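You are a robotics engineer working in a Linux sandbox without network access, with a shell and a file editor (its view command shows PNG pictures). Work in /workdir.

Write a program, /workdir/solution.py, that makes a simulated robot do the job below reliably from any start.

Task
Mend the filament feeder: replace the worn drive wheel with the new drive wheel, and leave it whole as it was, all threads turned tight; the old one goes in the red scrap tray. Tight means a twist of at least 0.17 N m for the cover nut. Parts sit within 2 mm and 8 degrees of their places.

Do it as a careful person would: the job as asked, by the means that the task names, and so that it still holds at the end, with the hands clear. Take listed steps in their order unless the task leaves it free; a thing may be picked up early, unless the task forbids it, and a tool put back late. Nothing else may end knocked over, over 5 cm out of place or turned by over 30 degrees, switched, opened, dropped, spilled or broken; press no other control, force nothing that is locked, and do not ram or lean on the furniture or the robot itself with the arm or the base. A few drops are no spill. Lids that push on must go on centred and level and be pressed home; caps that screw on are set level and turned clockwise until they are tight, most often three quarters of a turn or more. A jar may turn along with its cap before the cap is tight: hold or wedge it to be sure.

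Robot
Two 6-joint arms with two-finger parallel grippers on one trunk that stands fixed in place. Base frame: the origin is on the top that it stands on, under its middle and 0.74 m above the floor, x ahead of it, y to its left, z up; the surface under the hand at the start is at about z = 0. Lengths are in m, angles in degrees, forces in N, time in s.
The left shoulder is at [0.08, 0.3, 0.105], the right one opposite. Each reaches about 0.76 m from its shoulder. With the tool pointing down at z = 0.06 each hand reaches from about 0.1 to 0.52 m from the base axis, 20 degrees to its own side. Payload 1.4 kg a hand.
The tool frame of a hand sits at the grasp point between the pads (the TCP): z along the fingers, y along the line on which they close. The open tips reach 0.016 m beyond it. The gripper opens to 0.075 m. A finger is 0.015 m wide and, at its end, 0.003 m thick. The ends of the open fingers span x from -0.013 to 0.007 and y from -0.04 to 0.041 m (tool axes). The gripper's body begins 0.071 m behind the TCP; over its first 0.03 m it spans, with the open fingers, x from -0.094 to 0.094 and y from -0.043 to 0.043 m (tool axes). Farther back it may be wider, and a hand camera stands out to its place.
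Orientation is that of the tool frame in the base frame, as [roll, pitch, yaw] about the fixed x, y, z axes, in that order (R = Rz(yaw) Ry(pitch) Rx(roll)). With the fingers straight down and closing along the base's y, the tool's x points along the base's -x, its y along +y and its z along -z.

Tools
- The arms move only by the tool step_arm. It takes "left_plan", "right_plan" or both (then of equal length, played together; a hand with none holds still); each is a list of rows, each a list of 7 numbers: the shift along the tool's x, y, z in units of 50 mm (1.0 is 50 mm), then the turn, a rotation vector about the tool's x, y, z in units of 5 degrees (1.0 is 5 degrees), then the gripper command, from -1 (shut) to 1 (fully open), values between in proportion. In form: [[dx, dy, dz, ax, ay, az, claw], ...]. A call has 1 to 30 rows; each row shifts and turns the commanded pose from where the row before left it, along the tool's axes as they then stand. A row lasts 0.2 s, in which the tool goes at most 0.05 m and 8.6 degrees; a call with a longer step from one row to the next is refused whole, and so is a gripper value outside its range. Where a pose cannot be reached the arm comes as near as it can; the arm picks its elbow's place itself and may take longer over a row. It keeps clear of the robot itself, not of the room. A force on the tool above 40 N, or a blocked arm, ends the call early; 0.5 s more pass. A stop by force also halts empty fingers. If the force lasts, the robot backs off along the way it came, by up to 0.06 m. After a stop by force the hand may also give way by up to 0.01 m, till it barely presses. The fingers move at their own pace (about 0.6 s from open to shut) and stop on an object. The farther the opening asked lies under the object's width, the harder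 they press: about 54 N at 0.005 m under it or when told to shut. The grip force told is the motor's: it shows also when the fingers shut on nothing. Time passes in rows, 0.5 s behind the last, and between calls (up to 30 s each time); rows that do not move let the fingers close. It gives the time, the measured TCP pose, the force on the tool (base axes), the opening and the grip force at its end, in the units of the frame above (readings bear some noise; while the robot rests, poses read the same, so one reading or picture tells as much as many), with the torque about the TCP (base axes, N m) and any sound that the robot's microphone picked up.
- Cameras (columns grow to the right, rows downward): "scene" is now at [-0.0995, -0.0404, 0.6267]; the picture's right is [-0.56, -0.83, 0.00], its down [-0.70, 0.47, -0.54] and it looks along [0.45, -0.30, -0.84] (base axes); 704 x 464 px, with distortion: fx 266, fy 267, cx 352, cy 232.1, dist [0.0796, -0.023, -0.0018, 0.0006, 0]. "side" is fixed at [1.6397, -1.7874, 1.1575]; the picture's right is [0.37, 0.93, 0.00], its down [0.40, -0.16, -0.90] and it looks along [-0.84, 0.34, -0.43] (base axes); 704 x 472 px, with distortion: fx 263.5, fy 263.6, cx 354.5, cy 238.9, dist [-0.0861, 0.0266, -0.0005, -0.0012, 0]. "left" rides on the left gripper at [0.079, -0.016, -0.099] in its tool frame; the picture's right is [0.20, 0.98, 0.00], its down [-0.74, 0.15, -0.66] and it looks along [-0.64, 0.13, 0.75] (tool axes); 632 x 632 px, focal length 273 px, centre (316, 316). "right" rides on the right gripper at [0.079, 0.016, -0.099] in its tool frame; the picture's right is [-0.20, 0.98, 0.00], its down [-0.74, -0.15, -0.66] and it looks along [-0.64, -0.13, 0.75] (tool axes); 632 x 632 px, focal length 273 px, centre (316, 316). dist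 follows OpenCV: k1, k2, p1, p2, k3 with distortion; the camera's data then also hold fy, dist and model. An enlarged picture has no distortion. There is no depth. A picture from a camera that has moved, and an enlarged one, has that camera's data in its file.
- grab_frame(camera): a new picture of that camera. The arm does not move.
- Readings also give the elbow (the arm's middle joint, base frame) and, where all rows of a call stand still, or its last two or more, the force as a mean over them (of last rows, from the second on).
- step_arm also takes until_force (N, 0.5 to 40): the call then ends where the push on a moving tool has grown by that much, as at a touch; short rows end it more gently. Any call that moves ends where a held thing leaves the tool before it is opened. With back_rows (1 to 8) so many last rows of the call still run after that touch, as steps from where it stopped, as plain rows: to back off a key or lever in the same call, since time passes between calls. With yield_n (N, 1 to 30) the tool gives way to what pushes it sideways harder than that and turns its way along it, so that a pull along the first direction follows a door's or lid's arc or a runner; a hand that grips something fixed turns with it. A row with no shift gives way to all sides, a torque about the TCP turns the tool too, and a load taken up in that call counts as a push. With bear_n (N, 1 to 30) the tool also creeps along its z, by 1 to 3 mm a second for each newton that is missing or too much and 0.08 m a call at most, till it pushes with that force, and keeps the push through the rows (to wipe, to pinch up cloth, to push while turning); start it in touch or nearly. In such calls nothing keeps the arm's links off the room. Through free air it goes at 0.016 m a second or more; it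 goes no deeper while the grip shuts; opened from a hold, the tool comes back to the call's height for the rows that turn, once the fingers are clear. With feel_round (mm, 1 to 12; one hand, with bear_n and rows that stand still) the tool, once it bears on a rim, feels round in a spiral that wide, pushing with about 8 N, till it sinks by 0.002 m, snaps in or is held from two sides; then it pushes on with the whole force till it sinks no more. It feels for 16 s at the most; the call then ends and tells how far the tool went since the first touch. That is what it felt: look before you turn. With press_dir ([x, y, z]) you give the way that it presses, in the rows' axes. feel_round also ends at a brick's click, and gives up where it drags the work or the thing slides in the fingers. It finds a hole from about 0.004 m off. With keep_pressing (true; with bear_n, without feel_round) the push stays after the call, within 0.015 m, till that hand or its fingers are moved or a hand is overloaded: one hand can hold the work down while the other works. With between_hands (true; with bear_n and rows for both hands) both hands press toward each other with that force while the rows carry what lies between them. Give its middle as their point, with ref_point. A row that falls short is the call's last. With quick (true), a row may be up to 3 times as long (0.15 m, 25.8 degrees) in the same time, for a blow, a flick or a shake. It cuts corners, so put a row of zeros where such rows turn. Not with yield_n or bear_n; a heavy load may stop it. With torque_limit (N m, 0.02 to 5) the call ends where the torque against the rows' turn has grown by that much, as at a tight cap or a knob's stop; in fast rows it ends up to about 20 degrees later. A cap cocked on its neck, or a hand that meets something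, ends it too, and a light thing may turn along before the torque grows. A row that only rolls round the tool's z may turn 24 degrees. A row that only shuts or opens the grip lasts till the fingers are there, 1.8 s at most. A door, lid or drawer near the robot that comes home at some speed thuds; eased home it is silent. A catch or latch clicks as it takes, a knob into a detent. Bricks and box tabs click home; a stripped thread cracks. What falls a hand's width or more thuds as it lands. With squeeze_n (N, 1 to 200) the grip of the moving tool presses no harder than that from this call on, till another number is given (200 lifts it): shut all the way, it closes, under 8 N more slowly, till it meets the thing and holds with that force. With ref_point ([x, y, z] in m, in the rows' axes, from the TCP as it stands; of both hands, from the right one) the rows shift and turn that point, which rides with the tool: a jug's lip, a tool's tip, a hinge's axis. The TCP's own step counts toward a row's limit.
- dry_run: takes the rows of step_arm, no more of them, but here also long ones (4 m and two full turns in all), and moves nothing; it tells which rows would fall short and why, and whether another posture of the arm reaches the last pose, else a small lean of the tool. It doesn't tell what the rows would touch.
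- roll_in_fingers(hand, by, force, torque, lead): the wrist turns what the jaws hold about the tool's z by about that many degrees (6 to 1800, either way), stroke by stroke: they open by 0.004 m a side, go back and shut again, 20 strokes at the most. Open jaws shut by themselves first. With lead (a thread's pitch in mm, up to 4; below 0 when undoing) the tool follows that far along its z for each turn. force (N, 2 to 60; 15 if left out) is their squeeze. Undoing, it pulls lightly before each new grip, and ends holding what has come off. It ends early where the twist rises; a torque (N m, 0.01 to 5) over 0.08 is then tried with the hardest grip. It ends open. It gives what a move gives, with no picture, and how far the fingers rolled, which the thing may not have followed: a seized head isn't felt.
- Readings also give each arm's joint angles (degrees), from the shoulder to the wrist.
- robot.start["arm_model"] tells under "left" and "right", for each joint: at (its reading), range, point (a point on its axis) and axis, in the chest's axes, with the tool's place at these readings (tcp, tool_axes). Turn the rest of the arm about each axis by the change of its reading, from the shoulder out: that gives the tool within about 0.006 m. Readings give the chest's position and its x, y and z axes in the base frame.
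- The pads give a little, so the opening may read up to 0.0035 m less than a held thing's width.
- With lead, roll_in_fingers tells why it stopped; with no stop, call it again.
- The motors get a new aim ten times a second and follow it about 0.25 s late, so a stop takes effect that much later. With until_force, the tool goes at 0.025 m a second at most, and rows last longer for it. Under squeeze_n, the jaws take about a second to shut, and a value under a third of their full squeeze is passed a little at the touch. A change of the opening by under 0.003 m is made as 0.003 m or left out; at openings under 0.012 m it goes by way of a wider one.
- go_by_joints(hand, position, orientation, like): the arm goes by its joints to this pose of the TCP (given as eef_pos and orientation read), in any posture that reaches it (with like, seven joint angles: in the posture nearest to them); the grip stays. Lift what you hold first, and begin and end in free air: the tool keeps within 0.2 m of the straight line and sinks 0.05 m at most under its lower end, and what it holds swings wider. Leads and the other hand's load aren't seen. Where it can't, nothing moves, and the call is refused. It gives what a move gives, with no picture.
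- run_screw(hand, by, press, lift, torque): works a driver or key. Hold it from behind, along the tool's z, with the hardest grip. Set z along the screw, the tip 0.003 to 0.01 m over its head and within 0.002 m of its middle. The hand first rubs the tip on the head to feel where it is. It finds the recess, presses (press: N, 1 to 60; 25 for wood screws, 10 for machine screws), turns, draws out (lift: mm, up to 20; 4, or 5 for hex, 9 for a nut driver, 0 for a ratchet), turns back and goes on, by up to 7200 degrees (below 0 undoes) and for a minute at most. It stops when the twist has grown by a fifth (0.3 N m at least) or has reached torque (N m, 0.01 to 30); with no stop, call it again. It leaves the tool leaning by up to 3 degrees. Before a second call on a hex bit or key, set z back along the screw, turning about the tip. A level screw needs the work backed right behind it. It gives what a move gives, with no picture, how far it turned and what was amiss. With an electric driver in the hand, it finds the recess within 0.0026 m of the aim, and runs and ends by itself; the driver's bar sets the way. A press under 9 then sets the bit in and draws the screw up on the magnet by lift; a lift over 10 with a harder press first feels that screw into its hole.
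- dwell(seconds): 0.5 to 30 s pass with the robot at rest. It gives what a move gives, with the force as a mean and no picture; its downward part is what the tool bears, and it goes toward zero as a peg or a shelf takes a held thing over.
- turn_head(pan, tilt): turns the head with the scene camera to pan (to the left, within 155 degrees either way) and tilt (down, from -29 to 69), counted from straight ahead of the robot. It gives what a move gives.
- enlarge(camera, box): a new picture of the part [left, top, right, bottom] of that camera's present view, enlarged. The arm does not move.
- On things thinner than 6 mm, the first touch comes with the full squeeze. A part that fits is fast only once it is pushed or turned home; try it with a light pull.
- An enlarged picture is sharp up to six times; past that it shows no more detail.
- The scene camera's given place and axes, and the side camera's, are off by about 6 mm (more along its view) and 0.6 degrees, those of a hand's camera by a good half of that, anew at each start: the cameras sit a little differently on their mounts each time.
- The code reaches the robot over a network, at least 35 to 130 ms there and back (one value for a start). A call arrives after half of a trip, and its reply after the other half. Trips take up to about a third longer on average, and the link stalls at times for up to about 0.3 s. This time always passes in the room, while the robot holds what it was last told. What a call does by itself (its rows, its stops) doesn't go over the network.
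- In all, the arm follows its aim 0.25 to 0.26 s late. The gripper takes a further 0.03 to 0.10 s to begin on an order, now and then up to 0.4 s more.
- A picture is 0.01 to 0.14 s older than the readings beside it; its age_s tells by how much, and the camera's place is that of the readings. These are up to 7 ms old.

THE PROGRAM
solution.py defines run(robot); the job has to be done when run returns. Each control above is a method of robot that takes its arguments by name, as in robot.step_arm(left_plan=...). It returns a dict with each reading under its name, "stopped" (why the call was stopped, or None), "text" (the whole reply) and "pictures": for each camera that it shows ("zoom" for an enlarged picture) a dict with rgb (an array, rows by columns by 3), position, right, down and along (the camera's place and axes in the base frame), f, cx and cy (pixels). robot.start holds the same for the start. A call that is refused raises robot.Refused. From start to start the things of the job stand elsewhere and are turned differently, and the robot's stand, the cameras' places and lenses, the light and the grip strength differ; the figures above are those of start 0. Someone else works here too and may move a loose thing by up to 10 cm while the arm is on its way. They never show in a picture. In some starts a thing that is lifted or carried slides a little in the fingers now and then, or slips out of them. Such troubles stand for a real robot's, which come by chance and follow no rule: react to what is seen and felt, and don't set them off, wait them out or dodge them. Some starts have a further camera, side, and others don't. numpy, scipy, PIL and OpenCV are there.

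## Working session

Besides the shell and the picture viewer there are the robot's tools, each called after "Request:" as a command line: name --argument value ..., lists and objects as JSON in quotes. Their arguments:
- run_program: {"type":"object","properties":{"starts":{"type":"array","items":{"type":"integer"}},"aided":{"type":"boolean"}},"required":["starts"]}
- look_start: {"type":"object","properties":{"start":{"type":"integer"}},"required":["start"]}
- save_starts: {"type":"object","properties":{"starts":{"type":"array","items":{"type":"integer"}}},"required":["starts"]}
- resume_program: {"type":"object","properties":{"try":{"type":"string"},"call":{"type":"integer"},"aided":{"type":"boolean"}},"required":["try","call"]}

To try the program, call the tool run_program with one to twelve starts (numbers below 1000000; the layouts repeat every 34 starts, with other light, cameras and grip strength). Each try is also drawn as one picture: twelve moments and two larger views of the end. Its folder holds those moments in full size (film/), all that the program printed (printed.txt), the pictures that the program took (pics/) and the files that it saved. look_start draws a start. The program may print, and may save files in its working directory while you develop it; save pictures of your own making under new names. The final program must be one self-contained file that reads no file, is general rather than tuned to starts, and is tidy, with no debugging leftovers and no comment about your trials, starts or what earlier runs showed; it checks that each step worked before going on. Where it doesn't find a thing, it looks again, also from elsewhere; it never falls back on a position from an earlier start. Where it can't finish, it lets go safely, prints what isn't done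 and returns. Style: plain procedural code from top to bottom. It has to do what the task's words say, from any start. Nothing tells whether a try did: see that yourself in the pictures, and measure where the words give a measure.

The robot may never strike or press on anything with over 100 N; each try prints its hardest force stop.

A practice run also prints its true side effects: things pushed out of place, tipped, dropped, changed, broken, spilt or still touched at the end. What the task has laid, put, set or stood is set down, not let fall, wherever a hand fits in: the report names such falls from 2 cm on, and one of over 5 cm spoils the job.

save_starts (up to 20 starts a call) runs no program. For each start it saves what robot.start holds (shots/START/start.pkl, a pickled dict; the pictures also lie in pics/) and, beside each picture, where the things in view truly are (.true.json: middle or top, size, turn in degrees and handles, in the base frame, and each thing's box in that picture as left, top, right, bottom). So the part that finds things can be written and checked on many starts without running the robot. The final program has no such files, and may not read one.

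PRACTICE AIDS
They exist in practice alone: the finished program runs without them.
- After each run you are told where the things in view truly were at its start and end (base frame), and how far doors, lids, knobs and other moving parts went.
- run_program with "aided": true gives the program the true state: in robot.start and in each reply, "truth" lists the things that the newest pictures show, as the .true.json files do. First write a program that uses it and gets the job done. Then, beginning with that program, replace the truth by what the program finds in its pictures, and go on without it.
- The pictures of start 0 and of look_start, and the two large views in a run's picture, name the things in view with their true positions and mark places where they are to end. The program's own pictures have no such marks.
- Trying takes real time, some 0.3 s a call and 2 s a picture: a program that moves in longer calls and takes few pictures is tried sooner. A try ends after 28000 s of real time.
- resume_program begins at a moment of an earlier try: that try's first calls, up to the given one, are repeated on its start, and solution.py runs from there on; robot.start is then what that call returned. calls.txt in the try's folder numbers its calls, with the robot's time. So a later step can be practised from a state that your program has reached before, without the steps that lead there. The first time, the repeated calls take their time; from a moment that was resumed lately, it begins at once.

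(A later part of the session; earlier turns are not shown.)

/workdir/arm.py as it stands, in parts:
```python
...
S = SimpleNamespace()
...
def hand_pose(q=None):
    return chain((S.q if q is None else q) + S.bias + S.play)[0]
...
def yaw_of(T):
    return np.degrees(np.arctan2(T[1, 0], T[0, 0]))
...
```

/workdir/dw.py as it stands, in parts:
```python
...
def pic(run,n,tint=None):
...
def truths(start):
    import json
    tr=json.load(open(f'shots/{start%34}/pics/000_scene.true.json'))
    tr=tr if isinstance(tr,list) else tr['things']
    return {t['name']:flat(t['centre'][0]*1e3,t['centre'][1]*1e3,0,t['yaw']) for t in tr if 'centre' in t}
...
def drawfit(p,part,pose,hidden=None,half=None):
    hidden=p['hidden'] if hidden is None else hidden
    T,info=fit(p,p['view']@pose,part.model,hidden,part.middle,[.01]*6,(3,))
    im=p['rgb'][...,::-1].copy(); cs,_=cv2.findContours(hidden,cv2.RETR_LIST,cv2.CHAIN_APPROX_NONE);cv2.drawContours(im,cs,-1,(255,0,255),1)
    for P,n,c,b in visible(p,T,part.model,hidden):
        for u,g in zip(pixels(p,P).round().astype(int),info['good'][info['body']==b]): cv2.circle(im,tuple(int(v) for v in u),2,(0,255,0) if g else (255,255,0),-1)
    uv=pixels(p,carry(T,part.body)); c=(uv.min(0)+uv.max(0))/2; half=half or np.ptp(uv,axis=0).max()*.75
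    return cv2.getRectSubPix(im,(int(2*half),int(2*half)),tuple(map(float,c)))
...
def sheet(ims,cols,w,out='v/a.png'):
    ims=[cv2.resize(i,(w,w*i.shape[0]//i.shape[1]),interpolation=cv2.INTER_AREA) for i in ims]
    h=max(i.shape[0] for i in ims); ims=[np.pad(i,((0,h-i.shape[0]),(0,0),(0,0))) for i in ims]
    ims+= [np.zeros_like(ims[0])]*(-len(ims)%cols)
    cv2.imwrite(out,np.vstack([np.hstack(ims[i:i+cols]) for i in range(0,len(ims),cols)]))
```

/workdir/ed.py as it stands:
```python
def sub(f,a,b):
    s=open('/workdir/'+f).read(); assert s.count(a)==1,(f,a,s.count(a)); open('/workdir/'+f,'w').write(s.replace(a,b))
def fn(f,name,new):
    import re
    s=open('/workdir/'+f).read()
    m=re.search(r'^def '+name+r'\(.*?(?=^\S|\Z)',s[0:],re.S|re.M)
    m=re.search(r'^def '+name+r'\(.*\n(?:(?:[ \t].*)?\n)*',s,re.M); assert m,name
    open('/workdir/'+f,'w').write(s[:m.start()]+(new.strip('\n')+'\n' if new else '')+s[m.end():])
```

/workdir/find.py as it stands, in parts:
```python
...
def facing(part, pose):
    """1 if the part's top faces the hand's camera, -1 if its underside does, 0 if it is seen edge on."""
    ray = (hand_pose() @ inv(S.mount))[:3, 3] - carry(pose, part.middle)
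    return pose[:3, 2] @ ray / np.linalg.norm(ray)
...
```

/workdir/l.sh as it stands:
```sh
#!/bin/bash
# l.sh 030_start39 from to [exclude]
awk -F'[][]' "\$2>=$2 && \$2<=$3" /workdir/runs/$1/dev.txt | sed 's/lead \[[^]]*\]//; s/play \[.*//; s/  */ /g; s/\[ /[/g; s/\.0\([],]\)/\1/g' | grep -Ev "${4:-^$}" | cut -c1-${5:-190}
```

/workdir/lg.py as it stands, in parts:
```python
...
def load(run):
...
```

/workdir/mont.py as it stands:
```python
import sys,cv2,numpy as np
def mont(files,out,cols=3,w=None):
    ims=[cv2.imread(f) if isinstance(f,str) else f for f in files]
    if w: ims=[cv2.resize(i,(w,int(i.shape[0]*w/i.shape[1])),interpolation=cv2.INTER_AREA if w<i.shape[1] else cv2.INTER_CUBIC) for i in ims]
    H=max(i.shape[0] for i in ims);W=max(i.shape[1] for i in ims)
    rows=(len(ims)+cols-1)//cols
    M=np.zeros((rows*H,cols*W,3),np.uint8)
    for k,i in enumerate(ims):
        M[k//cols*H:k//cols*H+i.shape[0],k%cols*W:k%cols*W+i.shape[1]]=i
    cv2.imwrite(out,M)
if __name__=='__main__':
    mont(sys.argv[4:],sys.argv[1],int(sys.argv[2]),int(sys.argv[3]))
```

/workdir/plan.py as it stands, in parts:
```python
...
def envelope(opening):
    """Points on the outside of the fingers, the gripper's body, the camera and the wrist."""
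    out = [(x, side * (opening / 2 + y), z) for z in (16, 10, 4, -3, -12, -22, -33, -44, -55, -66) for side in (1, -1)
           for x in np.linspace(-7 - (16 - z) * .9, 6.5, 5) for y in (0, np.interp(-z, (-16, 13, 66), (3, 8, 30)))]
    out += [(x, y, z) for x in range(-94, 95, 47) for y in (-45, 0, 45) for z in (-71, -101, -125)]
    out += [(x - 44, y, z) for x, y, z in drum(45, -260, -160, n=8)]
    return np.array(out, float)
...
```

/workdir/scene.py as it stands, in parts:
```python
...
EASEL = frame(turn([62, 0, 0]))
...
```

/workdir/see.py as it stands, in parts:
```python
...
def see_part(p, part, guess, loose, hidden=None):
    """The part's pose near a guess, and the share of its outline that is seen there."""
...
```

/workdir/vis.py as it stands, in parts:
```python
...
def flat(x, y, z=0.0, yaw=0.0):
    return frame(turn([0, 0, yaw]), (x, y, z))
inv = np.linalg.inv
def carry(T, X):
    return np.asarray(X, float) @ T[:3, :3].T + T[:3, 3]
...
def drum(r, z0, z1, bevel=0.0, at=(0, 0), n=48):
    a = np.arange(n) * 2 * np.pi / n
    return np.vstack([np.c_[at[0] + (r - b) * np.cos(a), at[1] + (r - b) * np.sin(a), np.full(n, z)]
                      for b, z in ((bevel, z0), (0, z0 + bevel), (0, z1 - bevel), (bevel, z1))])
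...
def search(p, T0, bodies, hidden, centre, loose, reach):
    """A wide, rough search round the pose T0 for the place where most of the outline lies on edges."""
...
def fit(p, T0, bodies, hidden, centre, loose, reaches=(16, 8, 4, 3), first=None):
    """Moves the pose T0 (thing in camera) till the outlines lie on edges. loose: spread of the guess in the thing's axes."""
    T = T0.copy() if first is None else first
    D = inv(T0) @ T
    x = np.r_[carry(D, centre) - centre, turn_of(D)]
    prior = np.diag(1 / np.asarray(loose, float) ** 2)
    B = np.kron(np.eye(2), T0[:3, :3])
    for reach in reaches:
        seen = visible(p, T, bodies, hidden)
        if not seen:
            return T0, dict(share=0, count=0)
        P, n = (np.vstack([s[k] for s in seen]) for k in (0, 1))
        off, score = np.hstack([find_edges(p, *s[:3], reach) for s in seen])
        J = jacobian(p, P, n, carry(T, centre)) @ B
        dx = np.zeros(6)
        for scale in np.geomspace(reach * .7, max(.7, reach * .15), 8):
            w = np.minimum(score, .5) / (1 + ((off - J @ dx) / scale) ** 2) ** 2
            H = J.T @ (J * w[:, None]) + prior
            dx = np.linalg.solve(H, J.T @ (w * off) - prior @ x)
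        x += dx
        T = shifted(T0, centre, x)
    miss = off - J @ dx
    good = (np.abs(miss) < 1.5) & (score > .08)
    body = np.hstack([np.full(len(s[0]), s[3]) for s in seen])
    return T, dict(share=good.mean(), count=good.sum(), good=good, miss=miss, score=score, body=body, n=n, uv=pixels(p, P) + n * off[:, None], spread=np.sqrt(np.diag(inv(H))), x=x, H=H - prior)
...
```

```bash
cd /workdir && ./l.sh 034_start161 186 232 "CHECK|likely" 100 | awk '{if ($5>m[$1]) {m[$1]=$5; l[$1]=$0}} END {for (k in l) print l[k]}' | sort | head -40; python3 lg.py 34.161 186 232 | grep step | cut -c1-12 | tr '\n' ' '; cd runs/034_start161; python3 ../../mont.py ../../v/a.png 4 320 c186.png c187.png c191.png c215.png c228.png c229.png c231.png c232.png 2>&1 | tail -1
```

```text
[187] see cover nut 0.32 86 [-4.88 -1.28 -2.48 -5.41 15.97 0.42]
[188] see cover nut 0.89 292 [-1.87 -10.49 17.72 -0.71 0.52 -3.84]
[189] see cover nut 0.36 56 [0.85 -0.07 -1.16 -3.73 4.81 0.69]
[196] see cover nut 0.32 41 [-4.87 0.26 -1.95 7.6 4.81 -0.55]
[198] see cover nut 0.59 67 [1.02 0.08 2.36 -4.17 0.45 0.85]
[199] see cover nut 0.46 54 [1.46 1.68 0.83 -9.23 8.52 0.83]
[202] see cover nut 0.91 190 [15.95 5.39 15.46 -0.11 0.61 0.49]
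[203] see cover nut 0.37 73 [-3.48 1.28 2.56 -2.25 7.16 -2.82]
[204] see cover nut 0.49 53 [1.54 1.53 1.02 -0.12 -4.86 0.81]
[205] see cover nut 0.27 49 [0.32 1.41 0.91 3.28 -13.55 -0.18]
[209] see cover nut 0.65 82 [-2.29 11.28 9.81 -2.02 -0.04 0.57]
[210] see cover nut 0.39 46 [-0.77 1.51 0.61 2.77 6.18 -0.28]
[211] see cover nut 0.34 33 [1.51 -0.22 0.01 -11.78 5.1 -0.23]
[215] see cover nut 0.34 32 [-0.59 -0.72 -1.91 -1.9 5.36 -0.28]
[216] see cover nut 0.35 33 [-0.02 1.01 -1.72 -2.14 -4.86 -0.23]
[217] see cover nut 0.33 52 [-0.39 2.75 1.58 7.95 1.94 1.27]
[221] see cover nut 0.88 151 [-18.88 -6.75 13.89 0.49 -1.12 0.25]
[222] see cover nut 0.37 55 [2.43 -2.38 3.47 9.86 4.79 0.64]
[223] see cover nut 0.4 53 [-1.78 -3.25 -0.48 23.03 -3.68 -2.55]
[224] see cover nut 0.37 60 [-2.4 0.91 1.1 -5.04 -8.83 0.41]
[225] see cover nut 0.39 41 [-0.68 1.7 -0.4 -6.72 13.51 0.08]
[226] see cover nut 0.3 32 [-1.41 -0.43 0.98 -7.07 -3.82 0.06]
[229] see cover nut 0.3 58 [-0.36 0.2 1.08 0.74 -4.88 0.57]
[230] see cover nut 0.2 33 [0.04 0.15 0.04 0.05 -0.02 0.41]
190 step_arm 193 step_arm 194 step_arm 195 step_arm 200 step_arm 207 step_arm 212 step_arm 213 step_arm 218 step_arm 219 step_arm 227 step_arm 231 step_arm AttributeError: 'NoneType' object has no attribute 'shape'
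```

```bash
cd /workdir/runs/034_start161; python3 ../../mont.py ../../v/a.png 4 320 c186.png c187.png c191.png c215.png c228.png c229.png c232.png c236.png 2>&1 | tail -1; ls c23*
```

```text
c230.png
c232.png
c233.png
c234.png
c235.png
c236.png
c238.png
c239.png
```

View /workdir/v/a.png

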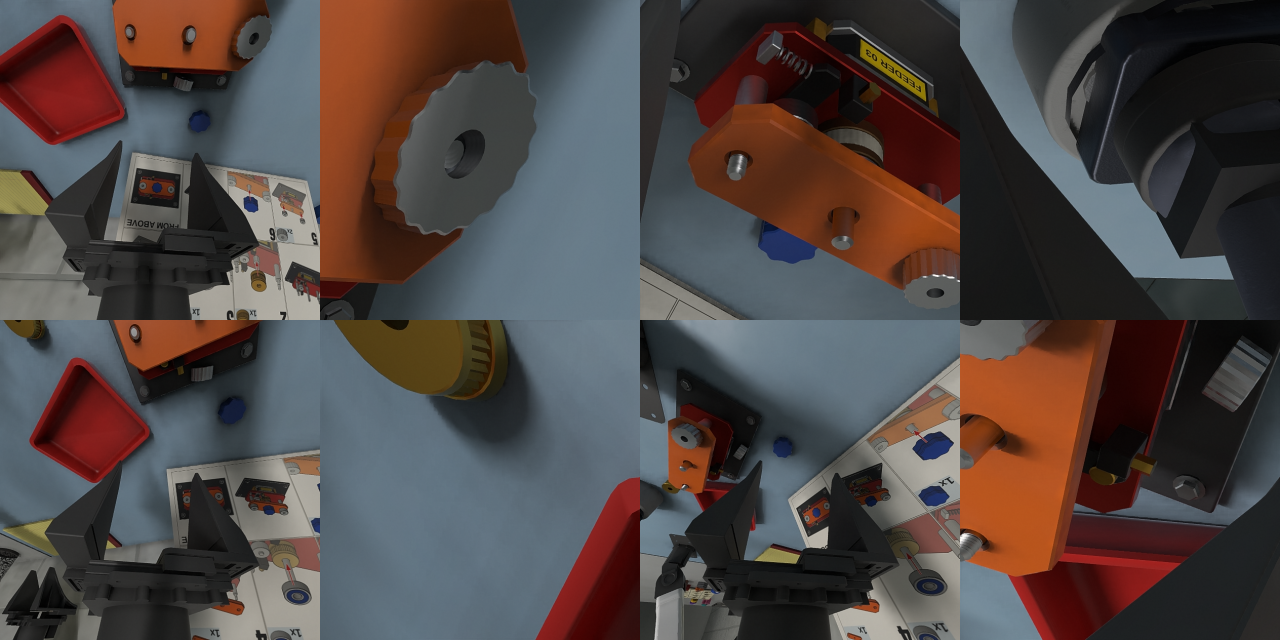

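```bash
cd /workdir; ./l.sh 034_start60 360 372 "CHECK|likely" 100; ./l.sh 034_start67 482 492 "CHECK|likely" 100; ls runs/034_start60/c36* runs/034_start67/c48* | sed 's/.*start//' | tr '\n' ' '
```

```text
[362] see new wheel 0.82 108 [-2.37 -2.8 3.87 -0.23 0.25 0. ]
[362] see new wheel 0.82 115 [-0.97 -3.54 3.79 -0.31 0.13 -0.07]
[362] see new wheel 0.84 109 [-2.48 -2.78 3.96 -0.86 1. 0. ]
[362] see new wheel 0.84 118 [-1.84 -3.24 3.94 -1.08 0.8 -0.12]
[363] FOUND new wheel BELIEF [-202.12 180.48 14.65] yaw 116.0 tilt 178.7 TRUE [-198.17 178.93 9. ] y
[366] see new wheel 0.79 205 [-1. -0.71 1.24 -0.45 0.06 1.61]
[366] see new wheel 0.82 201 [-1. -0.71 1.24 -0.46 0.06 -0. ]
[366] see new wheel 0.79 205 [-1.13 -0.52 1.23 -0.5 0.22 -0.8 ]
[366] see new wheel 0.81 200 [-1. -0.73 1.23 -0.52 0.11 -0. ]
[367] TROUBLE the new wheel lies the other way round BELIEF [-203.17 181.06 15.91] yaw -64.0 tilt 1.
[369] see new wheel 0.81 200 [-0.46 -0.09 0.35 -0.06 0.08 -0. ]
[369] see new wheel 0.77 202 [-0.38 -0.27 0.35 -0.09 0.04 -1.52]
[369] see new wheel 0.81 201 [-0.47 -0.09 0.35 -0.07 0.09 -0. ]
[369] see new wheel 0.77 203 [-0.47 -0.1 0.35 -0.07 0.09 2.11]
[483] see new wheel 0.48 118 [-0.74 0.34 -0.44 -0.08 -0. -0. ]
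[483] see new wheel 0.42 111 [-2.45 0.33 1.16 -0.07 -0.09 -0.8 ]
[483] see new wheel 0.82 200 [0.42 0.02 -1.54 -6.63 -0.28 0. ]
[483] see new wheel 0.76 196 [0.42 -0.16 -1.56 -6.18 2.46 0.61]
[485] see new wheel 0.8 90 [-0.12 -0.2 -0.04 -0.03 -0.07 -0. ]
[485] see new wheel 0.75 91 [-0.01 -0.18 -0.11 -0.01 -0.08 1.1 ]
[485] see new wheel 0.88 99 [-1.01 -0.86 0.89 0.11 2.27 -0. ]
[485] see new wheel 0.79 95 [-1.03 -0.87 0.92 0.08 2.23 -0.13]
[486] FOUND new wheel BELIEF [-97.88 -154.63 17.68] yaw -71.9 tilt 92.0 TRUE [-97.3 -154.74 15. ] ya
[488] see new wheel 0.72 187 [-0.49 0.93 -2.78 -0.02 0.19 -0. ]
[488] see new wheel 0.71 198 [-0.45 0.93 -2.85 0. 0.18 -0.75]
[488] see new wheel 0.76 197 [-0.48 0.96 -2.8 -0.44 0.24 -0. ]
[488] see new wheel 0.79 222 [0.06 1.02 -3.1 -0.92 -1.73 0.82]
[489] TROUBLE the new wheel lies the other way round BELIEF [-97.86 -157.86 18.15] yaw 17.8 tilt 90.
[491] see new wheel 0.75 196 [-0.43 -1.29 0.1 -0.09 0.07 -0.65]
[491] see new wheel 0.81 198 [-0.15 -1.36 0.1 -0.09 0.05 0. ]
[491] see new wheel 0.76 197 [0.4 -1.3 0.11 -0.16 0.01 -2.78]
[491] see new wheel 0.73 176 [-0.5 -1.18 0.6 0.93 1.89 -0. ]
[492] TROUBLE the new wheel lies the other way round BELIEF [-96.66 -157.37 17.72] yaw -162.1 tilt 9
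60/c362.png 60/c366.png 60/c369.png 67/c482.png 67/c483.png 67/c485.png 67/c488.png 
```

```bash
cd /workdir/runs; python3 ../mont.py ../v/a.png 3 420 034_start60/c366.png 034_start67/c488.png 034_start60/c316.png 034_start60/c362.png 034_start67/c483.png 034_start60/c393.png 2>&1 | tail -1; ls 034_start60/c31* 034_start60/c39*
```

```text
AttributeError: 'NoneType' object has no attribute 'shape'
034_start60/c312.png
034_start60/c317.png
034_start60/c393.png
```

View /workdir/v/a.png

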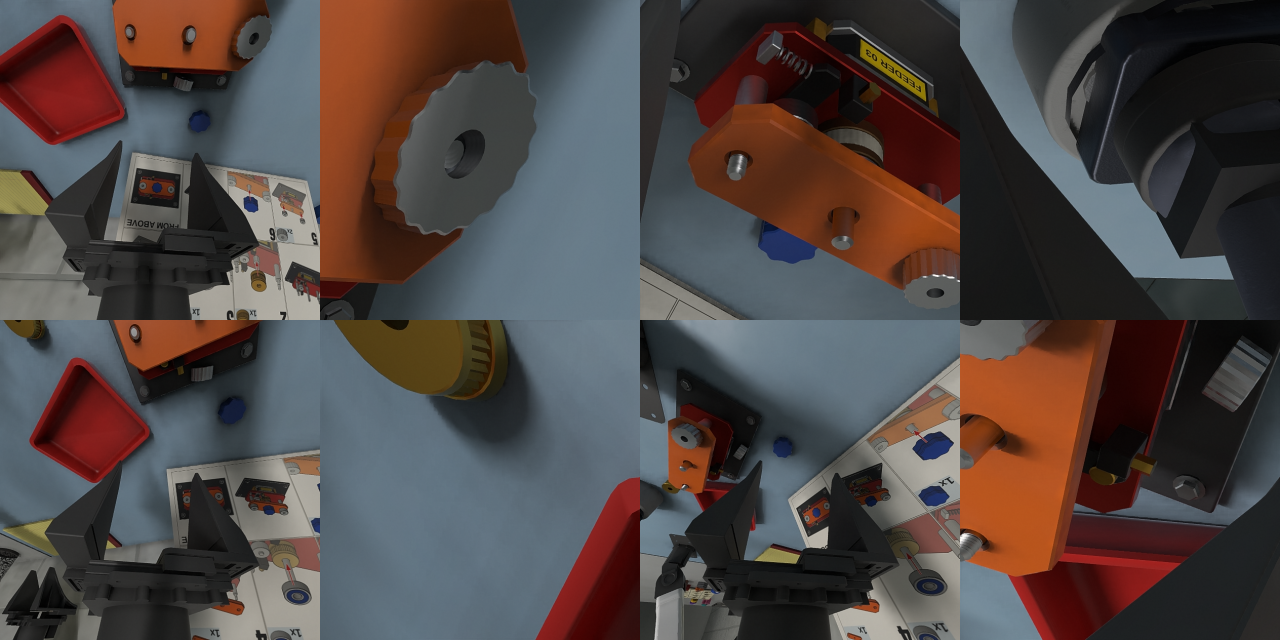

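```bash
cd /workdir/runs; python3 ../mont.py ../v/a.png 3 380 034_start60/c366.png 034_start67/c488.png 034_start60/c317.png && echo ok
```

```text
ok
```

View /workdir/v/a.png

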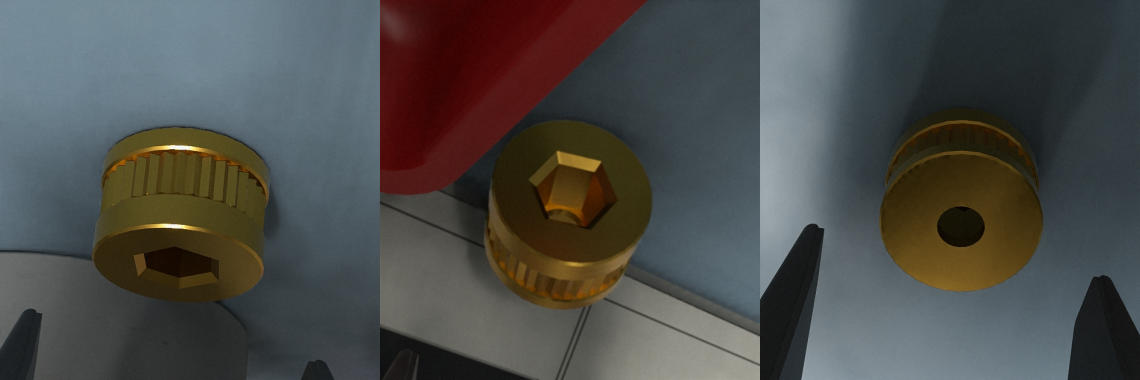

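```bash
cd /workdir; ./l.sh 034_start66 747 793 "CHECK|likely|see feed knob 0\.[0-6]|see feed knob 0 0" 150 | uniq -w 22; ./l.sh 034_start57 711 736 "CHECK|likely|see " 150;  python3 lg.py 34.66 747 793 | grep step | cut -d'|' -f2 | cut -c1-130 | head -30; grep leaflet runs/034_start66/dev.txt
```

```text
[747] FOUND feed knob BELIEF [-26.59 78.92 8.95] yaw -134.4 tilt 1.9 TRUE [-26.57 79.49 8. ] yaw 0 tilt 0
[750] see feed knob 0.76 137 [1.22 -0.37 0.34 0.07 0.06 8.85]
[757] closed feed knob tip [-28.65 77.96 9.9 ] lean [-1.34 -23.46] yaw 85.7 w 31.0 F [-0.2 0.4 0. ] M [0.02 -0.03 0.01] j6 -47
[759] see feed knob 0.98 85 [-0.2 0.11 -0.16 0.08 -0.05 -8.62]
[759] held [0.96 0.2 10.41] [-21.72 -0.02] 31.0
[760] see feed knob 0.98 85 [-0.02 0.01 0.01 0.03 0.02 -8.91]
[760] held [0.97 0.21 10.4 ] [-21.72 -0.06] 31.0
[761] spot feed knob 38.42 [-36. 156. 0.]
[763] down tip [-44.17 151.94 10.1 ] lean [-17.56 -14.53] yaw 40.2 w 30.9 F [-0.2 -0.2 8.9] M [0.11 -0.11 0.03] j6 -14 [-7.98 1.69 -4.28 0.14 1.17 -0.
[767] see feed knob 0.7 132 [0.16 -1.04 0.65 0.35 -0.12 -0.69]
[771] see feed knob 0.88 94 [-0.12 -0.52 -1.08 -0.05 0.03 6.19]
[774] see feed knob 0.96 100 [1.09 0.79 -0.23 -0.02 0.07 8.88]
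[775] FOUND feed knob BELIEF [-41.87 152.13 9.1 ] yaw -135.6 tilt 0.1 TRUE [-41.82 152.6 8. ] yaw -46 tilt 0
[777] see feed knob 0.85 145 [0.86 -1.53 -0.04 -0.05 0.15 18.06]
[784] closed feed knob tip [-48.35 151.31 9.43] lean [-1.49 -0.4 ] yaw -45.3 w 31.0 F [0.6 0. -0.4] M [0.01 -0.01 0. ] j6 64
[786] see feed knob 0.94 83 [0.04 -0.5 -0.23 -0.1 -0.16 -0.29]
[786] held [1.77 0.03 10.45] [-0.58 1.45] 31.0
[791] STOPPED step_arm INJECTED drop
[793] TROUBLE the feed knob left the fingers BELIEF [-18.32 43.28 111.2 ] yaw -43.5 tilt 0.9 TRUE [-22.66 53.36 16. ] yaw 36 tilt 0
[711] FOUND feed knob BELIEF [-126.82 -124.05 9.28] yaw -48.9 tilt 1.0 TRUE [-123.58 -124.37 8. ] yaw -3 tilt 0
[717] closed feed knob tip [-126.75 -126.17 10.64] lean [0.37 -23.43] yaw 91.0 w 31.0 F [0.1 -0.5 3.7] M [0.06 0.04 0.01] j6 7
[719] held [0.8 -0.12 10.62] [-21.74 0.67] 31.0
[720] held [0.74 -0.08 10.73] [-21.71 0.6 ] 31.0
[721] spot feed knob 15.37 [-120. -84. 0.]
[724] down tip [-119.45 -87.15 9.96] lean [17.01 -14.5 ] yaw 139.1 w 31.0 F [0.4 0.2 3.7] M [-0.02 -0.01 -0.02] j6 58 [-2.43 1.39 -3.96 0.23 0.79 0.32
[736] FOUND feed knob BELIEF [-118.24 -86.81 8.81] yaw -45.4 tilt 0.2 TRUE [-117.68 -86.62 8. ] yaw 45 tilt 0
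 t 1608.3 p [ 342.2 -277.8  120.6] q [ -1.5   5.1 100.   67.8  80.    0.6] w 47.5 F [1.6, -0.4, 1.1] M [-0.06, 0.06, -0.04] 
 t 1613.3 p [ 338.6 -287.6   39.9] q [ -0.2  -0.4 124.   43.9  74.6 -46.5] w 47.5 F [-0.3, -0.1, 0.7] M [-0.01, 0.02, 0.0] 
 t 1616.2 p [ 337.8 -286.2   35.7] q [  0.   -0.4 125.   42.7  74.4 -46.5] w 47.5 F [1.2, -1.4, 1.2] M [-0.02, 0.06, -0.04] 
 t 1618.2 p [ 337.  -286.4   12.5] q [ -0.1   2.2 128.   37.8  74.5 -46.6] w 47.5 F [-1.8, -0.6, 6.7] M [-0.1, -0.03, -0.03] 
 t 1619.3 p [ 337.3 -286.9   12.7] q [ -0.2   2.1 128.1  37.7  74.5 -46.6] w 47.5 F [-1.6, -0.9, 2.6] M [-0.07, -0.04, -0.04] 
 t 1620.3 p [ 339.9 -285.2   13.2] q [ -0.1   2.1 128.1  37.2  73.7 -47.7] w 47.5 F [0.1, 0.0, -0.2] M [-0.04, 0.02, -0.01] 
 t 1621.4 p [ 339.5 -285.6   13.1] q [ -0.1   2.2 128.   37.3  73.8 -47.4] w 47.5 F [0.8, -0.2, -0.6] M [0.0, 0.03, 0.02] 
 t 1622.4 p [ 339.3 -284.8   13.1] q [ -0.1   2.2 128.   37.3  73.8 -47.1] w 47.5 F [-0.3, -0.4, 0.5] M [0.02, -0.01, 0.03] 
 t 1624.1 p [ 339.2 -285.3   13.1] q [ -0.2   2.2 128.   37.3  73.8 -47. ] w 31.0 F [-0.2, 0.4, 0.0] M [0.02, -0.03, 0.01] 
 t 1626.0 p [ 340.  -285.6   33. ] q [ -0.2   0.6 124.7  42.4  73.8 -47.1] w 31.0 F [0.4, 0.4, -1.0] M [-0.02, 0.0, 0.03] 
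 t 1634.5 p [ 295.2 -346.1   18. ] q [-10.8  -8.7 137.1  34.4  86.8 -13.9] w 30.9 F [-0.7, -0.3, 1.7] M [0.03, 0.06, 0.01] 
 t 1636.1 p [ 303.4 -347.4   13. ] q [-10.7  -7.8 138.   30.8  86.9 -13.6] w 30.9 F [-0.2, -0.2, 8.9] M [0.11, -0.11, 0.03] 
 t 1637.2 p [ 303.6 -347.8   13.4] q [-10.9  -7.9 138.   30.8  86.8 -13.6] w 30.9 F [-1.7, 0.3, 1.6] M [0.03, -0.02, 0.0] 
 t 1638.2 p [ 303.7 -347.9   13.3] q [-10.9  -7.9 138.   30.7  86.8 -13.6] w 44.9 F [0.4, 0.2, 0.9] M [0.01, 0.03, 0.02] 
 t 1640.2 p [ 305.4 -348.6   39.5] q [-10.9 -10.1 133.4  37.5  86.8 -13.6] w 44.9 F [-0.4, 0.6, -1.5] M [0.0, -0.01, 0.02] 
 t 1643.2 p [ 306.  -348.5   42. ] q [-10.9 -10.8 133.4  37.6  86.8 -13.6] w 74.8 F [0.2, 0.6, -1.5] M [0.0, -0.03, 0.01] 
 t 1647.2 p [ 287.9 -347.7  126.9] q [ -8.7   4.4 100.5  79.2  91.5 -11. ] w 74.8 F [-0.7, 0.2, 0.5] M [-0.01, -0.01, -0.02] 
 t 1656.0 p [ 324.9 -305.8  123.2] q [ -9.8   2.9 102.1  78.9  91.4  80.5] w 74.8 F [1.9, -0.9, 0.2] M [0.0, -0.01, 0.03] 
 t 1658.6 p [ 336.9 -294.6  122.6] q [ -6.5   0.5 104.3  79.   91.5 110.8] w 74.8 F [0.7, 0.0, 1.3] M [0.0, -0.01, 0.03] 
 t 1665.8 p [ 305.9 -342.9   41.2] q [-17.9   5.9 118.1  60.2  91.6  64.2] w 47.9 F [-0.1, 0.3, 0.4] M [0.02, 0.05, -0.01] 
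 t 1668.7 p [ 305.  -344.1   36.1] q [-18.1   6.1 119.1  58.8  91.7  63.7] w 47.9 F [0.6, 0.2, 0.2] M [0.02, 0.04, -0.03] 
 t 1670.7 p [ 303.3 -342.7   14.7] q [-18.    8.2 122.1  54.4  91.6  63.7] w 47.9 F [-1.1, -0.5, 4.8] M [-0.04, -0.11, -0.03] 
 t 1671.8 p [ 303.4 -343.1   14.7] q [-18.    8.2 122.1  54.3  91.8  63.6] w 47.9 F [-1.2, 0.6, 4.1] M [-0.07, -0.13, 0.0] 
 t 1672.8 p [ 303.4 -343.2   14.6] q [-18.    8.1 122.1  54.2  91.9  63.6] w 47.9 F [-0.2, -0.6, 0.8] M [0.04, -0.04, 0.01] 
 t 1673.8 p [ 303.5 -344.1   14.7] q [-18.1   8.1 122.1  54.2  91.9  63.7] w 47.9 F [-0.8, 0.4, 0.4] M [0.03, -0.01, 0.03] 
 t 1674.9 p [ 309.5 -346.2   16.4] q [-18.1   7.4 122.1  52.8  92.   63.6] w 47.9 F [1.7, -0.6, -0.8] M [0.01, 0.0, -0.01] 
 t 1676.3 p [ 309.5 -346.    16.4] q [-18.    7.4 122.1  52.8  92.   63.6] w 31.0 F [0.6, 0.0, -0.4] M [0.01, -0.01, 0.0] 
 t 1678.2 p [ 310.7 -345.8   36.7] q [-17.9   5.7 119.1  57.5  92.   63.7] w 31.0 F [0.0, -0.1, -0.7] M [0.02, -0.02, -0.01] 
 t 1679.8 p [ 310.5 -346.    36.7] q [-18.    5.7 119.1  57.5  92.   63.7] w 30.7 F [0.0, -0.9, -0.8] M [0.01, -0.03, 0.02] 
 t 1689.1 p [ 358.8 -251.3  121.5] q [ 9.9 20.3 82.2 81.5 91.  -0.7] w 0.0 F [-1.3, 0.9, -0.8] M [-0.01, 0.0, 0.0] INJECTED drop
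[21] tray 0.76 [ 504. -408.    0.] 171.0 leaflet 0.81 [ 500. -156.    0.] -27.0
```

```bash
cd /workdir; cat > mv.py <<'E'
import sys,glob,numpy as np
from lg import load
for d in sorted(glob.glob('/workdir/runs/%03d_start*'%int(sys.argv[1]))):
    L=load(sys.argv[1]+'.'+d.split('start')[1]); last={}
    for e in L:
        for t in e.get('truth') or []:
            if 'centre' in t and t['name'] in ('leaflet','red scrap tray','notepad','masking tape','pen pot'):
                c=np.array(t['centre'])*1e3
                if t['name'] in last and np.abs(c-last[t['name']][1]).max()>2: print(d[-9:],t['name'],last[t['name']][0],e['n'],c-last[t['name']][1])
                last[t['name']]=e['n'],c
E
python3 mv.py 34; grep -h "TEXT" runs/034_*/dev.txt | grep -v "out of reach\|heard" | cut -c1-200 | head; grep -h "leant" runs/03*/dev.txt | cut -c1-400 | head -3
```

```text
4_start56 red scrap tray 313 317 [-3.  5.  0.]
4_start66 leaflet 455 457 [1. 3. 0.]
4_start66 leaflet 458 459 [ 4. 11.  0.]
4_start66 leaflet 462 463 [4. 6. 0.]
4_start66 leaflet 464 465 [1. 3. 0.]
4_start67 leaflet 468 472 [ 3. -2.  0.]
[351] TEXT go_by_joints ['the left forearm leant on something, up to 5 N']
[355] TEXT step_arm ['the left forearm leant on something, up to 14 N']
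[457] TEXT step_arm ['the right forearm leant on something, up to 5 N']
[459] TEXT step_arm ['the right forearm leant on something, up to 6 N']
[463] TEXT step_arm ['the right forearm leant on something, up to 12 N']
[465] TEXT step_arm ['the right forearm leant on something, up to 5 N']
[350] TEXT step_arm ["left hand out of reach, approached as far as the arm can: row 7 (row 7: the arm would meet the robot's body; short by 0.005 m and 2.0 degrees)", 'the left forearm leant on something, up to 7 N']
[351] TEXT go_by_joints ['the left forearm leant on something, up to 5 N']
[355] TEXT step_arm ['the left forearm leant on something, up to 14 N']
```

```bash
cd /workdir; grep -l "leant" runs/03*/dev.txt; ./l.sh 034_start66 450 470 "CHECK|likely|see |feeder" 150;  python3 lg.py 34.66 452 466 | grep step | sed 's/{.*|//' | cut -c1-130; cat > t16.py <<'E'
from dw import *
p=pic('34.66',459); print(S.leaflet[:3,3],yaw_of(S.leaflet))
L=truths(66)['leaflet']; print((L@flat(0,-96.5))[:3,3],yaw_of(L))
X=envelope(S.width); P=carry(inv(S.leaflet@EASEL)@hand_pose(),X); k=P[:,2].argmin(); print(X[k],P[k],S.q,yaw_of(hand_pose()))
print(S.points, S.tool0, S.zero)
E
python3 t16.py; ls runs/034_start66/film
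```

```text
runs/034_start60/dev.txt
runs/034_start66/dev.txt
[450] pushed 60.11 tip [0.88 -0.23 66.4 ] lean [-1.52 -2.23] yaw -0.4 w 26.7 F [-1.8 -3.5 16.3] M [-0.05 0. 0. ] j6 48 BELIEF [0.25 -0.41 64.61] tilt 
[456] level bearing 0.98 61.41 BELIEF [-0. 0. 64.5] yaw -0.0 tilt 0.0 TRUE [-0. 0. 65.] yaw -59 tilt 3
[457] TEXT step_arm ['the right forearm leant on something, up to 5 N']
[459] TEXT step_arm ['the right forearm leant on something, up to 6 N']
[463] TEXT step_arm ['the right forearm leant on something, up to 12 N']
[465] TEXT step_arm ['the right forearm leant on something, up to 5 N']
[468] closed cover tip [29.16 -74.03 14.98] lean [-14.29 14.68] yaw 12.5 w 43.0 F [-0.1 0.4 1.7] M [0.03 0.01 0.03] j6 58
[470] held [-0.67 0.06 14.92] [-12.73 -1.13] 43.0
452 step_arm  t 938.9 p [ 366.8 -205.8   75.2] q [11.8 18.5 94.4 68.1 91.1 48.3] w 40.6 F [0.5, 0.5, 1.1] M [-0.01, -0.03, 0.04] 
453 step_arm  t 940.7 p [ 366.  -206.3   96.6] q [11.7 17.3 90.9 72.3 91.  48.3] w 40.6 F [-0.1, -0.5, -1.8] M [0.03, -0.03, -0.02
457 step_arm  t 946.5 p [ 397.  -126.6   71. ] q [ 31.   41.   62.5  87.  111.1  57.9] w 59.7 F [-2.3, -1.2, -0.8] M [-0.02, -0.01
459 step_arm  t 948.0 p [ 392.9 -130.6   52.9] q [ 30.8  42.6  64.7  85.8 111.   57.8] w 59.7 F [-1.6, -2.0, 0.3] M [0.03, 0.0, -0
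460 step_arm  t 949.1 p [ 392.7 -130.3   53.2] q [ 30.9  42.4  64.9  85.6 111.   57.8] w 59.7 F [0.4, 0.1, 0.1] M [0.03, -0.01, 0.
461 step_arm  t 950.1 p [ 393.1 -130.5   53.4] q [ 30.9  42.5  64.7  85.7 111.3  57.8] w 59.7 F [-1.6, -0.8, -0.6] M [0.03, -0.04,
462 step_arm  t 951.2 p [ 393.9 -130.9   56. ] q [ 30.8  42.6  64.   86.4 111.3  57.8] w 59.7 F [-1.4, -0.8, -0.9] M [0.0, 0.01, -
463 step_arm  t 953.4 p [ 395.6 -129.2   31.9] q [ 30.8  42.2  69.6  79.7 111.1  57.8] w 59.7 F [-0.6, 0.2, 0.4] M [-0.01, 0.0, -0
464 step_arm  t 954.5 p [ 395.2 -129.5   32.1] q [ 30.8  42.3  69.6  79.8 111.2  57.4] w 59.7 F [-1.1, -1.1, 0.3] M [0.04, -0.02, 
465 step_arm  t 955.5 p [ 394.3 -130.4   29.3] q [ 30.9  43.1  69.1  80.4 111.4  57.4] w 59.5 F [-1.2, -0.7, 4.4] M [0.18, -0.08, 
466 step_arm  t 956.6 p [ 394.5 -130.2   29.2] q [ 30.9  43.   69.3  80.1 111.3  57.4] w 59.5 F [1.4, 0.6, 5.3] M [0.19, -0.08, -0
[ 500. -156.    0.] -27.000000000000014
[ 507.19 -165.98    0.  ] -26.999999999999993
[  6.5   59.85 -66.  ] [-115.44  131.85   -7.71] [ 31.02  40.99  62.51  87.02 111.11  57.91] 154.03811918810013
[[  60.  -300.    64. ]
 [  80.  -299.8  104.9]
 [ 194.5 -298.7  342.8]
 [ 445.8 -296.4  363.8]
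 [ 483.8 -296.1  289. ]
 [ 443.7 -296.1  254.5]] [[  -1.      0.     -0.02  397.1 ]
 [   0.      1.      0.01 -294.7 ]
 [   0.02    0.01   -1.    124.4 ]
 [   0.      0.      0.      1.  ]] [ 0.53 25.69 73.3  82.14 89.47  0.77]
00_0s.png
01_59s.png
02_144s.png
03_230s.png
04_376s.png
05_588s.png
06_806s.png
07_914s.png
08_1138s.png
09_1401s.png
10_1723s.png
11_1813s.png
```

```bash
cd /workdir; python3 lg.py 34.60 340 366 | grep -v enlarge | sed 's/{.*|//' | cut -c1-130; python3 - <<'E'
import cv2
im=cv2.imread('/workdir/runs/034_start60/film.png'); print(im.shape); h=im.shape[0]; cv2.imwrite('/workdir/v/a.png',cv2.resize(im[int(h*.55):],None,fx=.75,fy=.75,interpolation=cv2.INTER_AREA))
E
```

```text
340 step_arm  t 806.8 p [160.4 117.3 130. ] q [ 47.5  -8.5 112.1  79.2  86.7  64.9] w 75.1 F [-0.2, -0.2, -0.1] M [0.0, 0.0, -0.02
346 step_arm  t 816.5 p [-32.  170.4 127.3] q [106.2 -27.2 125.2  85.2  86.5 106.9] w 75.1 F [0.5, 1.2, -1.0] M [0.05, 0.01, -0.02
347 step_arm  t 822.0 p [-27.3 170.5 128.6] q [112.  -14.9 117.7  80.6  86.7  31.1] w 75.1 F [0.9, 0.1, -0.5] M [0.02, 0.02, 0.02]
350 step_arm  t 825.7 p [-11.  165.7 130.6] q [109.  -13.5 116.4  81.7  86.6  17.9] w 75.1 F [-0.4, 2.5, -1.9] M [0.09, -0.02, 0.0
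351 go_by_joints  t 826.5 p [-10.1 166.9 130.7] q [109.  -13.7 116.4  81.9  86.7  17.5] w 75.1 F [0.6, 1.0, -1.0] M [0.05, 0.04, -
354 step_arm  t 827.4 p [-10.1 167.  130.7] q [109.  -13.7 116.4  81.9  86.7  17.5] w 75.1 F [-0.7, 0.8, 0.4] M [-0.03, -0.03, -0.
355 step_arm  t 832.4 p [170.9 144.2 126.5] q [ 53.8  -4.9 109.7  78.8  87.1  -7.4] w 75.1 F [-0.1, 0.3, 0.1] M [0.0, -0.01, -0.02
360 step_arm  t 843.5 p [-53.4 194.6 130.9] q [119.7 -20.4 120.6  81.9  86.8  58. ] w 75.1 F [0.8, 0.3, -0.3] M [0.0, 0.02, -0.01]
361 step_arm  t 844.3 p [-53.4 194.6 130.9] q [119.6 -20.4 120.6  81.9  86.8  58. ] w 75.1 F [0.8, 0.1, 0.8] M [-0.02, -0.02, -0.0
364 step_arm  t 852.3 p [-11.4 121.6 116. ] q [123.8 -30.1 129.8  61.3 114.4  46. ] w 45.9 F [0.0, -0.4, 1.0] M [0.03, -0.01, 0.06
365 step_arm  t 855.0 p [  0.8 106.3  45.6] q [118.5 -28.8 145.9  40.2 113.4  39.1] w 45.9 F [-0.2, -0.6, 0.9] M [0.0, -0.01, 0.03
(1000, 1280, 3)
```

View /workdir/v/a.png

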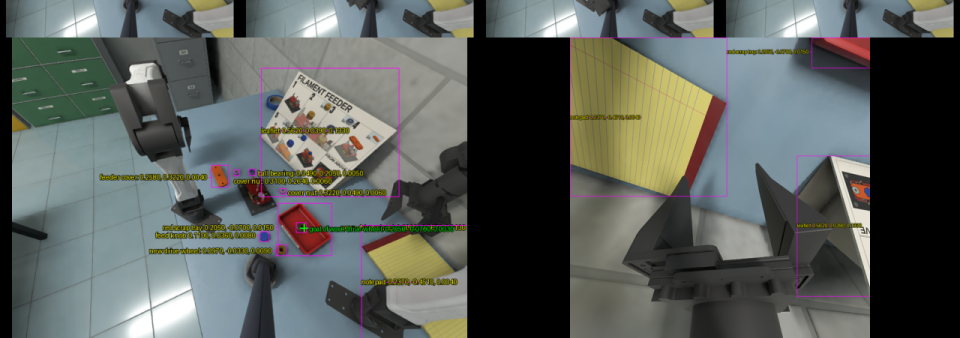

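```bash
cd /workdir; cat > t17.py <<'E'
from dw import *
import dw
dw.log=lambda *a:None
ims=[]
for run,n in (('34.66',767),('34.66',750),('34.57',728)):
    p=pic(run,n); part=S.knob
    pose,sh=see_part(p,part,part.pose,(3,3,3,.5,.5,4)); print(sh)
    ims.append(drawfit(p,part,pose))
sheet(ims,3,420)
for r in (7.6,7.8,8,8.2,8.4):
  out=[]
  for run,n in (('34.60',366),('34.67',488),('34.60',362)):
    p=pic(run,n); part=S.new; part.under=[(drum(r,18,18,n=6),'any')]+part.under[1:]
    g=part.pose if facing(part,part.pose)<0 else part.pose@part.over
    out+=[max(see_part(p,part,G,l)[1] for l in ((3,3,3,.5,.5,4),(4,4,4,9,9,4))) for G in (g,g@part.over)]
  print(r,np.array(out))
E
python3 t17.py
```

```text
0.7021276595744681
0.7569060773480663
0.7081081081081081
7.6 [0.82 0.82 0.77 0.76 0.   0.  ]
7.8 [0.84 0.82 0.71 0.76 0.   0.  ]
8 [0.87 0.82 0.77 0.76 0.   0.  ]
8.2 [0.94 0.82 0.75 0.76 0.   0.  ]
8.4 [0.97 0.82 0.95 0.76 0.   0.  ]
```

View /workdir/v/a.png

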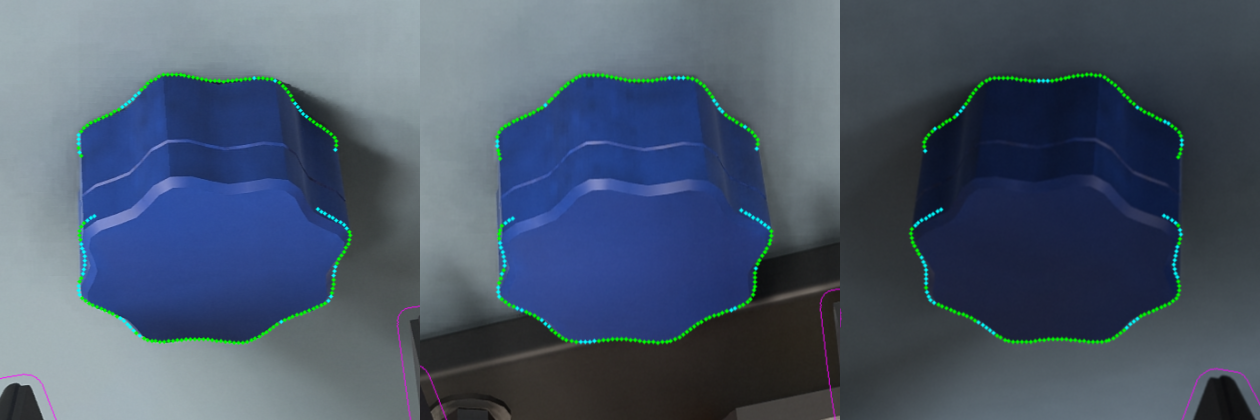

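```bash
cd /workdir; python3 - <<'E'
from ed import *
sub('vis.py',"good = (np.abs(miss) < 1.5) & (score > .08)","good = (np.abs(miss) < np.maximum(1.5, .2 * p['f'] / P[:, 2])) & (score > .08)")
E
cat > t17.py <<'E'
from dw import *
import dw
dw.log=lambda *a:None
for occ in (drum(13,2,15),drum(15,2,12),drum(15.5,2,10)):
  out=[]
  for run,n in (('34.66',767),('34.66',750),('34.57',728),('34.66',771),('34.66',774),('34.66',777)):
    p=pic(run,n); part=S.knob; part.model[0]=(occ,None)
    out.append(see_part(p,part,part.pose,(3,3,3,.5,.5,4))[1])
  print(np.array(out))
for r in (8.3,8.5,8.7):
  out=[]
  for run,n in (('34.60',366),('34.67',488)):
    p=pic(run,n); part=S.new; part.under=[(drum(r,18,18,n=6),'any')]+part.under[1:]
    g=part.pose if facing(part,part.pose)<0 else part.pose@part.over
    out+=[max(see_part(p,part,G,l)[1] for l in ((3,3,3,.5,.5,4),(4,4,4,9,9,4))) for G in (g,g@part.over)]
  print(r,np.array(out))
E
python3 t17.py
```

```text
[0.77 0.82 0.79 0.82 0.91 0.91]
[0.82 0.86 0.83 0.91 0.96 0.91]
[0.84 0.87 0.84 0.93 0.94 0.93]
8.3 [0.99 0.82 0.86 0.83]
8.5 [0.98 0.82 0.94 0.83]
8.7 [0.87 0.82 0.81 0.83]
```

```bash
cd /workdir; cat > fl.py <<'E'
import sys,re,numpy as np
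# fl.py 034_start56 a b x y z : per picture, rank of the true place among the likely ones, and best shares
d,a,b=sys.argv[1],int(sys.argv[2]),int(sys.argv[3]); t=np.array(sys.argv[4:7],float); out=[]; best={}
for l in open(f'/workdir/runs/{d}/dev.txt'):
    n=int(l[1:l.index(']')]) if l.startswith('[') and l[1].isdigit() else -1
    if a<=n<=b:
        if 'likely' in l:
            c=eval(l[l.rindex(' [(') if '[(' in l else l.rindex(' ['):]); r=[(k,s,tl) for k,(s,p,tl) in enumerate(c) if np.linalg.norm(p-t)<18]
            best[n]=f'\n{n} L{r}'.replace(', ',',')
        elif '] see ' in l:
            s=float(re.search(r' ([0-9.]+) \d+ ',l).group(1)); best[n]=max(best.get(n,0),s)
print(*[v if isinstance(v,str) else f'{n}:{v}' for n,v in best.items() if isinstance(v,str) or v>.55])
E
python3 fl.py 034_start56 319 455 -173 -47 19; python3 fl.py 034_start67 156 295 3 -172 12
```

```text
322 L[] 
327 L[] 
334 L[] 
338 L[(1,0.57,0)] 
345 L[] 
347 L[] 
349 L[] 
355 L[] 
359 L[] 
366 L[(5,0.58,90)] 
370 L[] 
373 L[] 
380 L[] 383:0.56 
387 L[] 
392 L[(0,0.64,0),(1,0.63,90)] 393:0.57 394:0.67 
400 L[(0,0.63,0),(1,0.63,90)] 402:0.76 404:0.82 408:0.68 
413 L[(0,0.59,0)] 
420 L[(0,0.65,90),(1,0.61,0)] 421:0.66 422:0.57 
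425 L[] 
427 L[(5,0.48,90)] 
434 L[] 
439 L[] 
446 L[(0,0.64,90)] 450:0.83 453:0.67

164 L[] 165:0.88 
173 L[(3,0.54,0),(4,0.53,90)] 174:0.9 
178 L[(0,0.55,90),(1,0.55,0)] 
179 L[] 
181 L[(3,0.5,90)] 
189 L[] 
194 L[] 195:0.87 
201 L[] 
203 L[] 
212 L[] 213:0.57 
221 L[(0,0.51,90)] 222:0.68 
239 L[] 240:0.83 
248 L[(2,0.57,0),(5,0.51,90)] 249:0.9 
254 L[(2,0.53,90)] 
256 L[] 
258 L[] 
267 L[(3,0.46,90)] 
276 L[] 277:0.62 
283 L[] 
288 L[(1,0.51,90),(2,0.48,0),(4,0.46,90)] 289:0.94 
293 L[(3,0.48,90),(5,0.46,0)] 294:0.95
```

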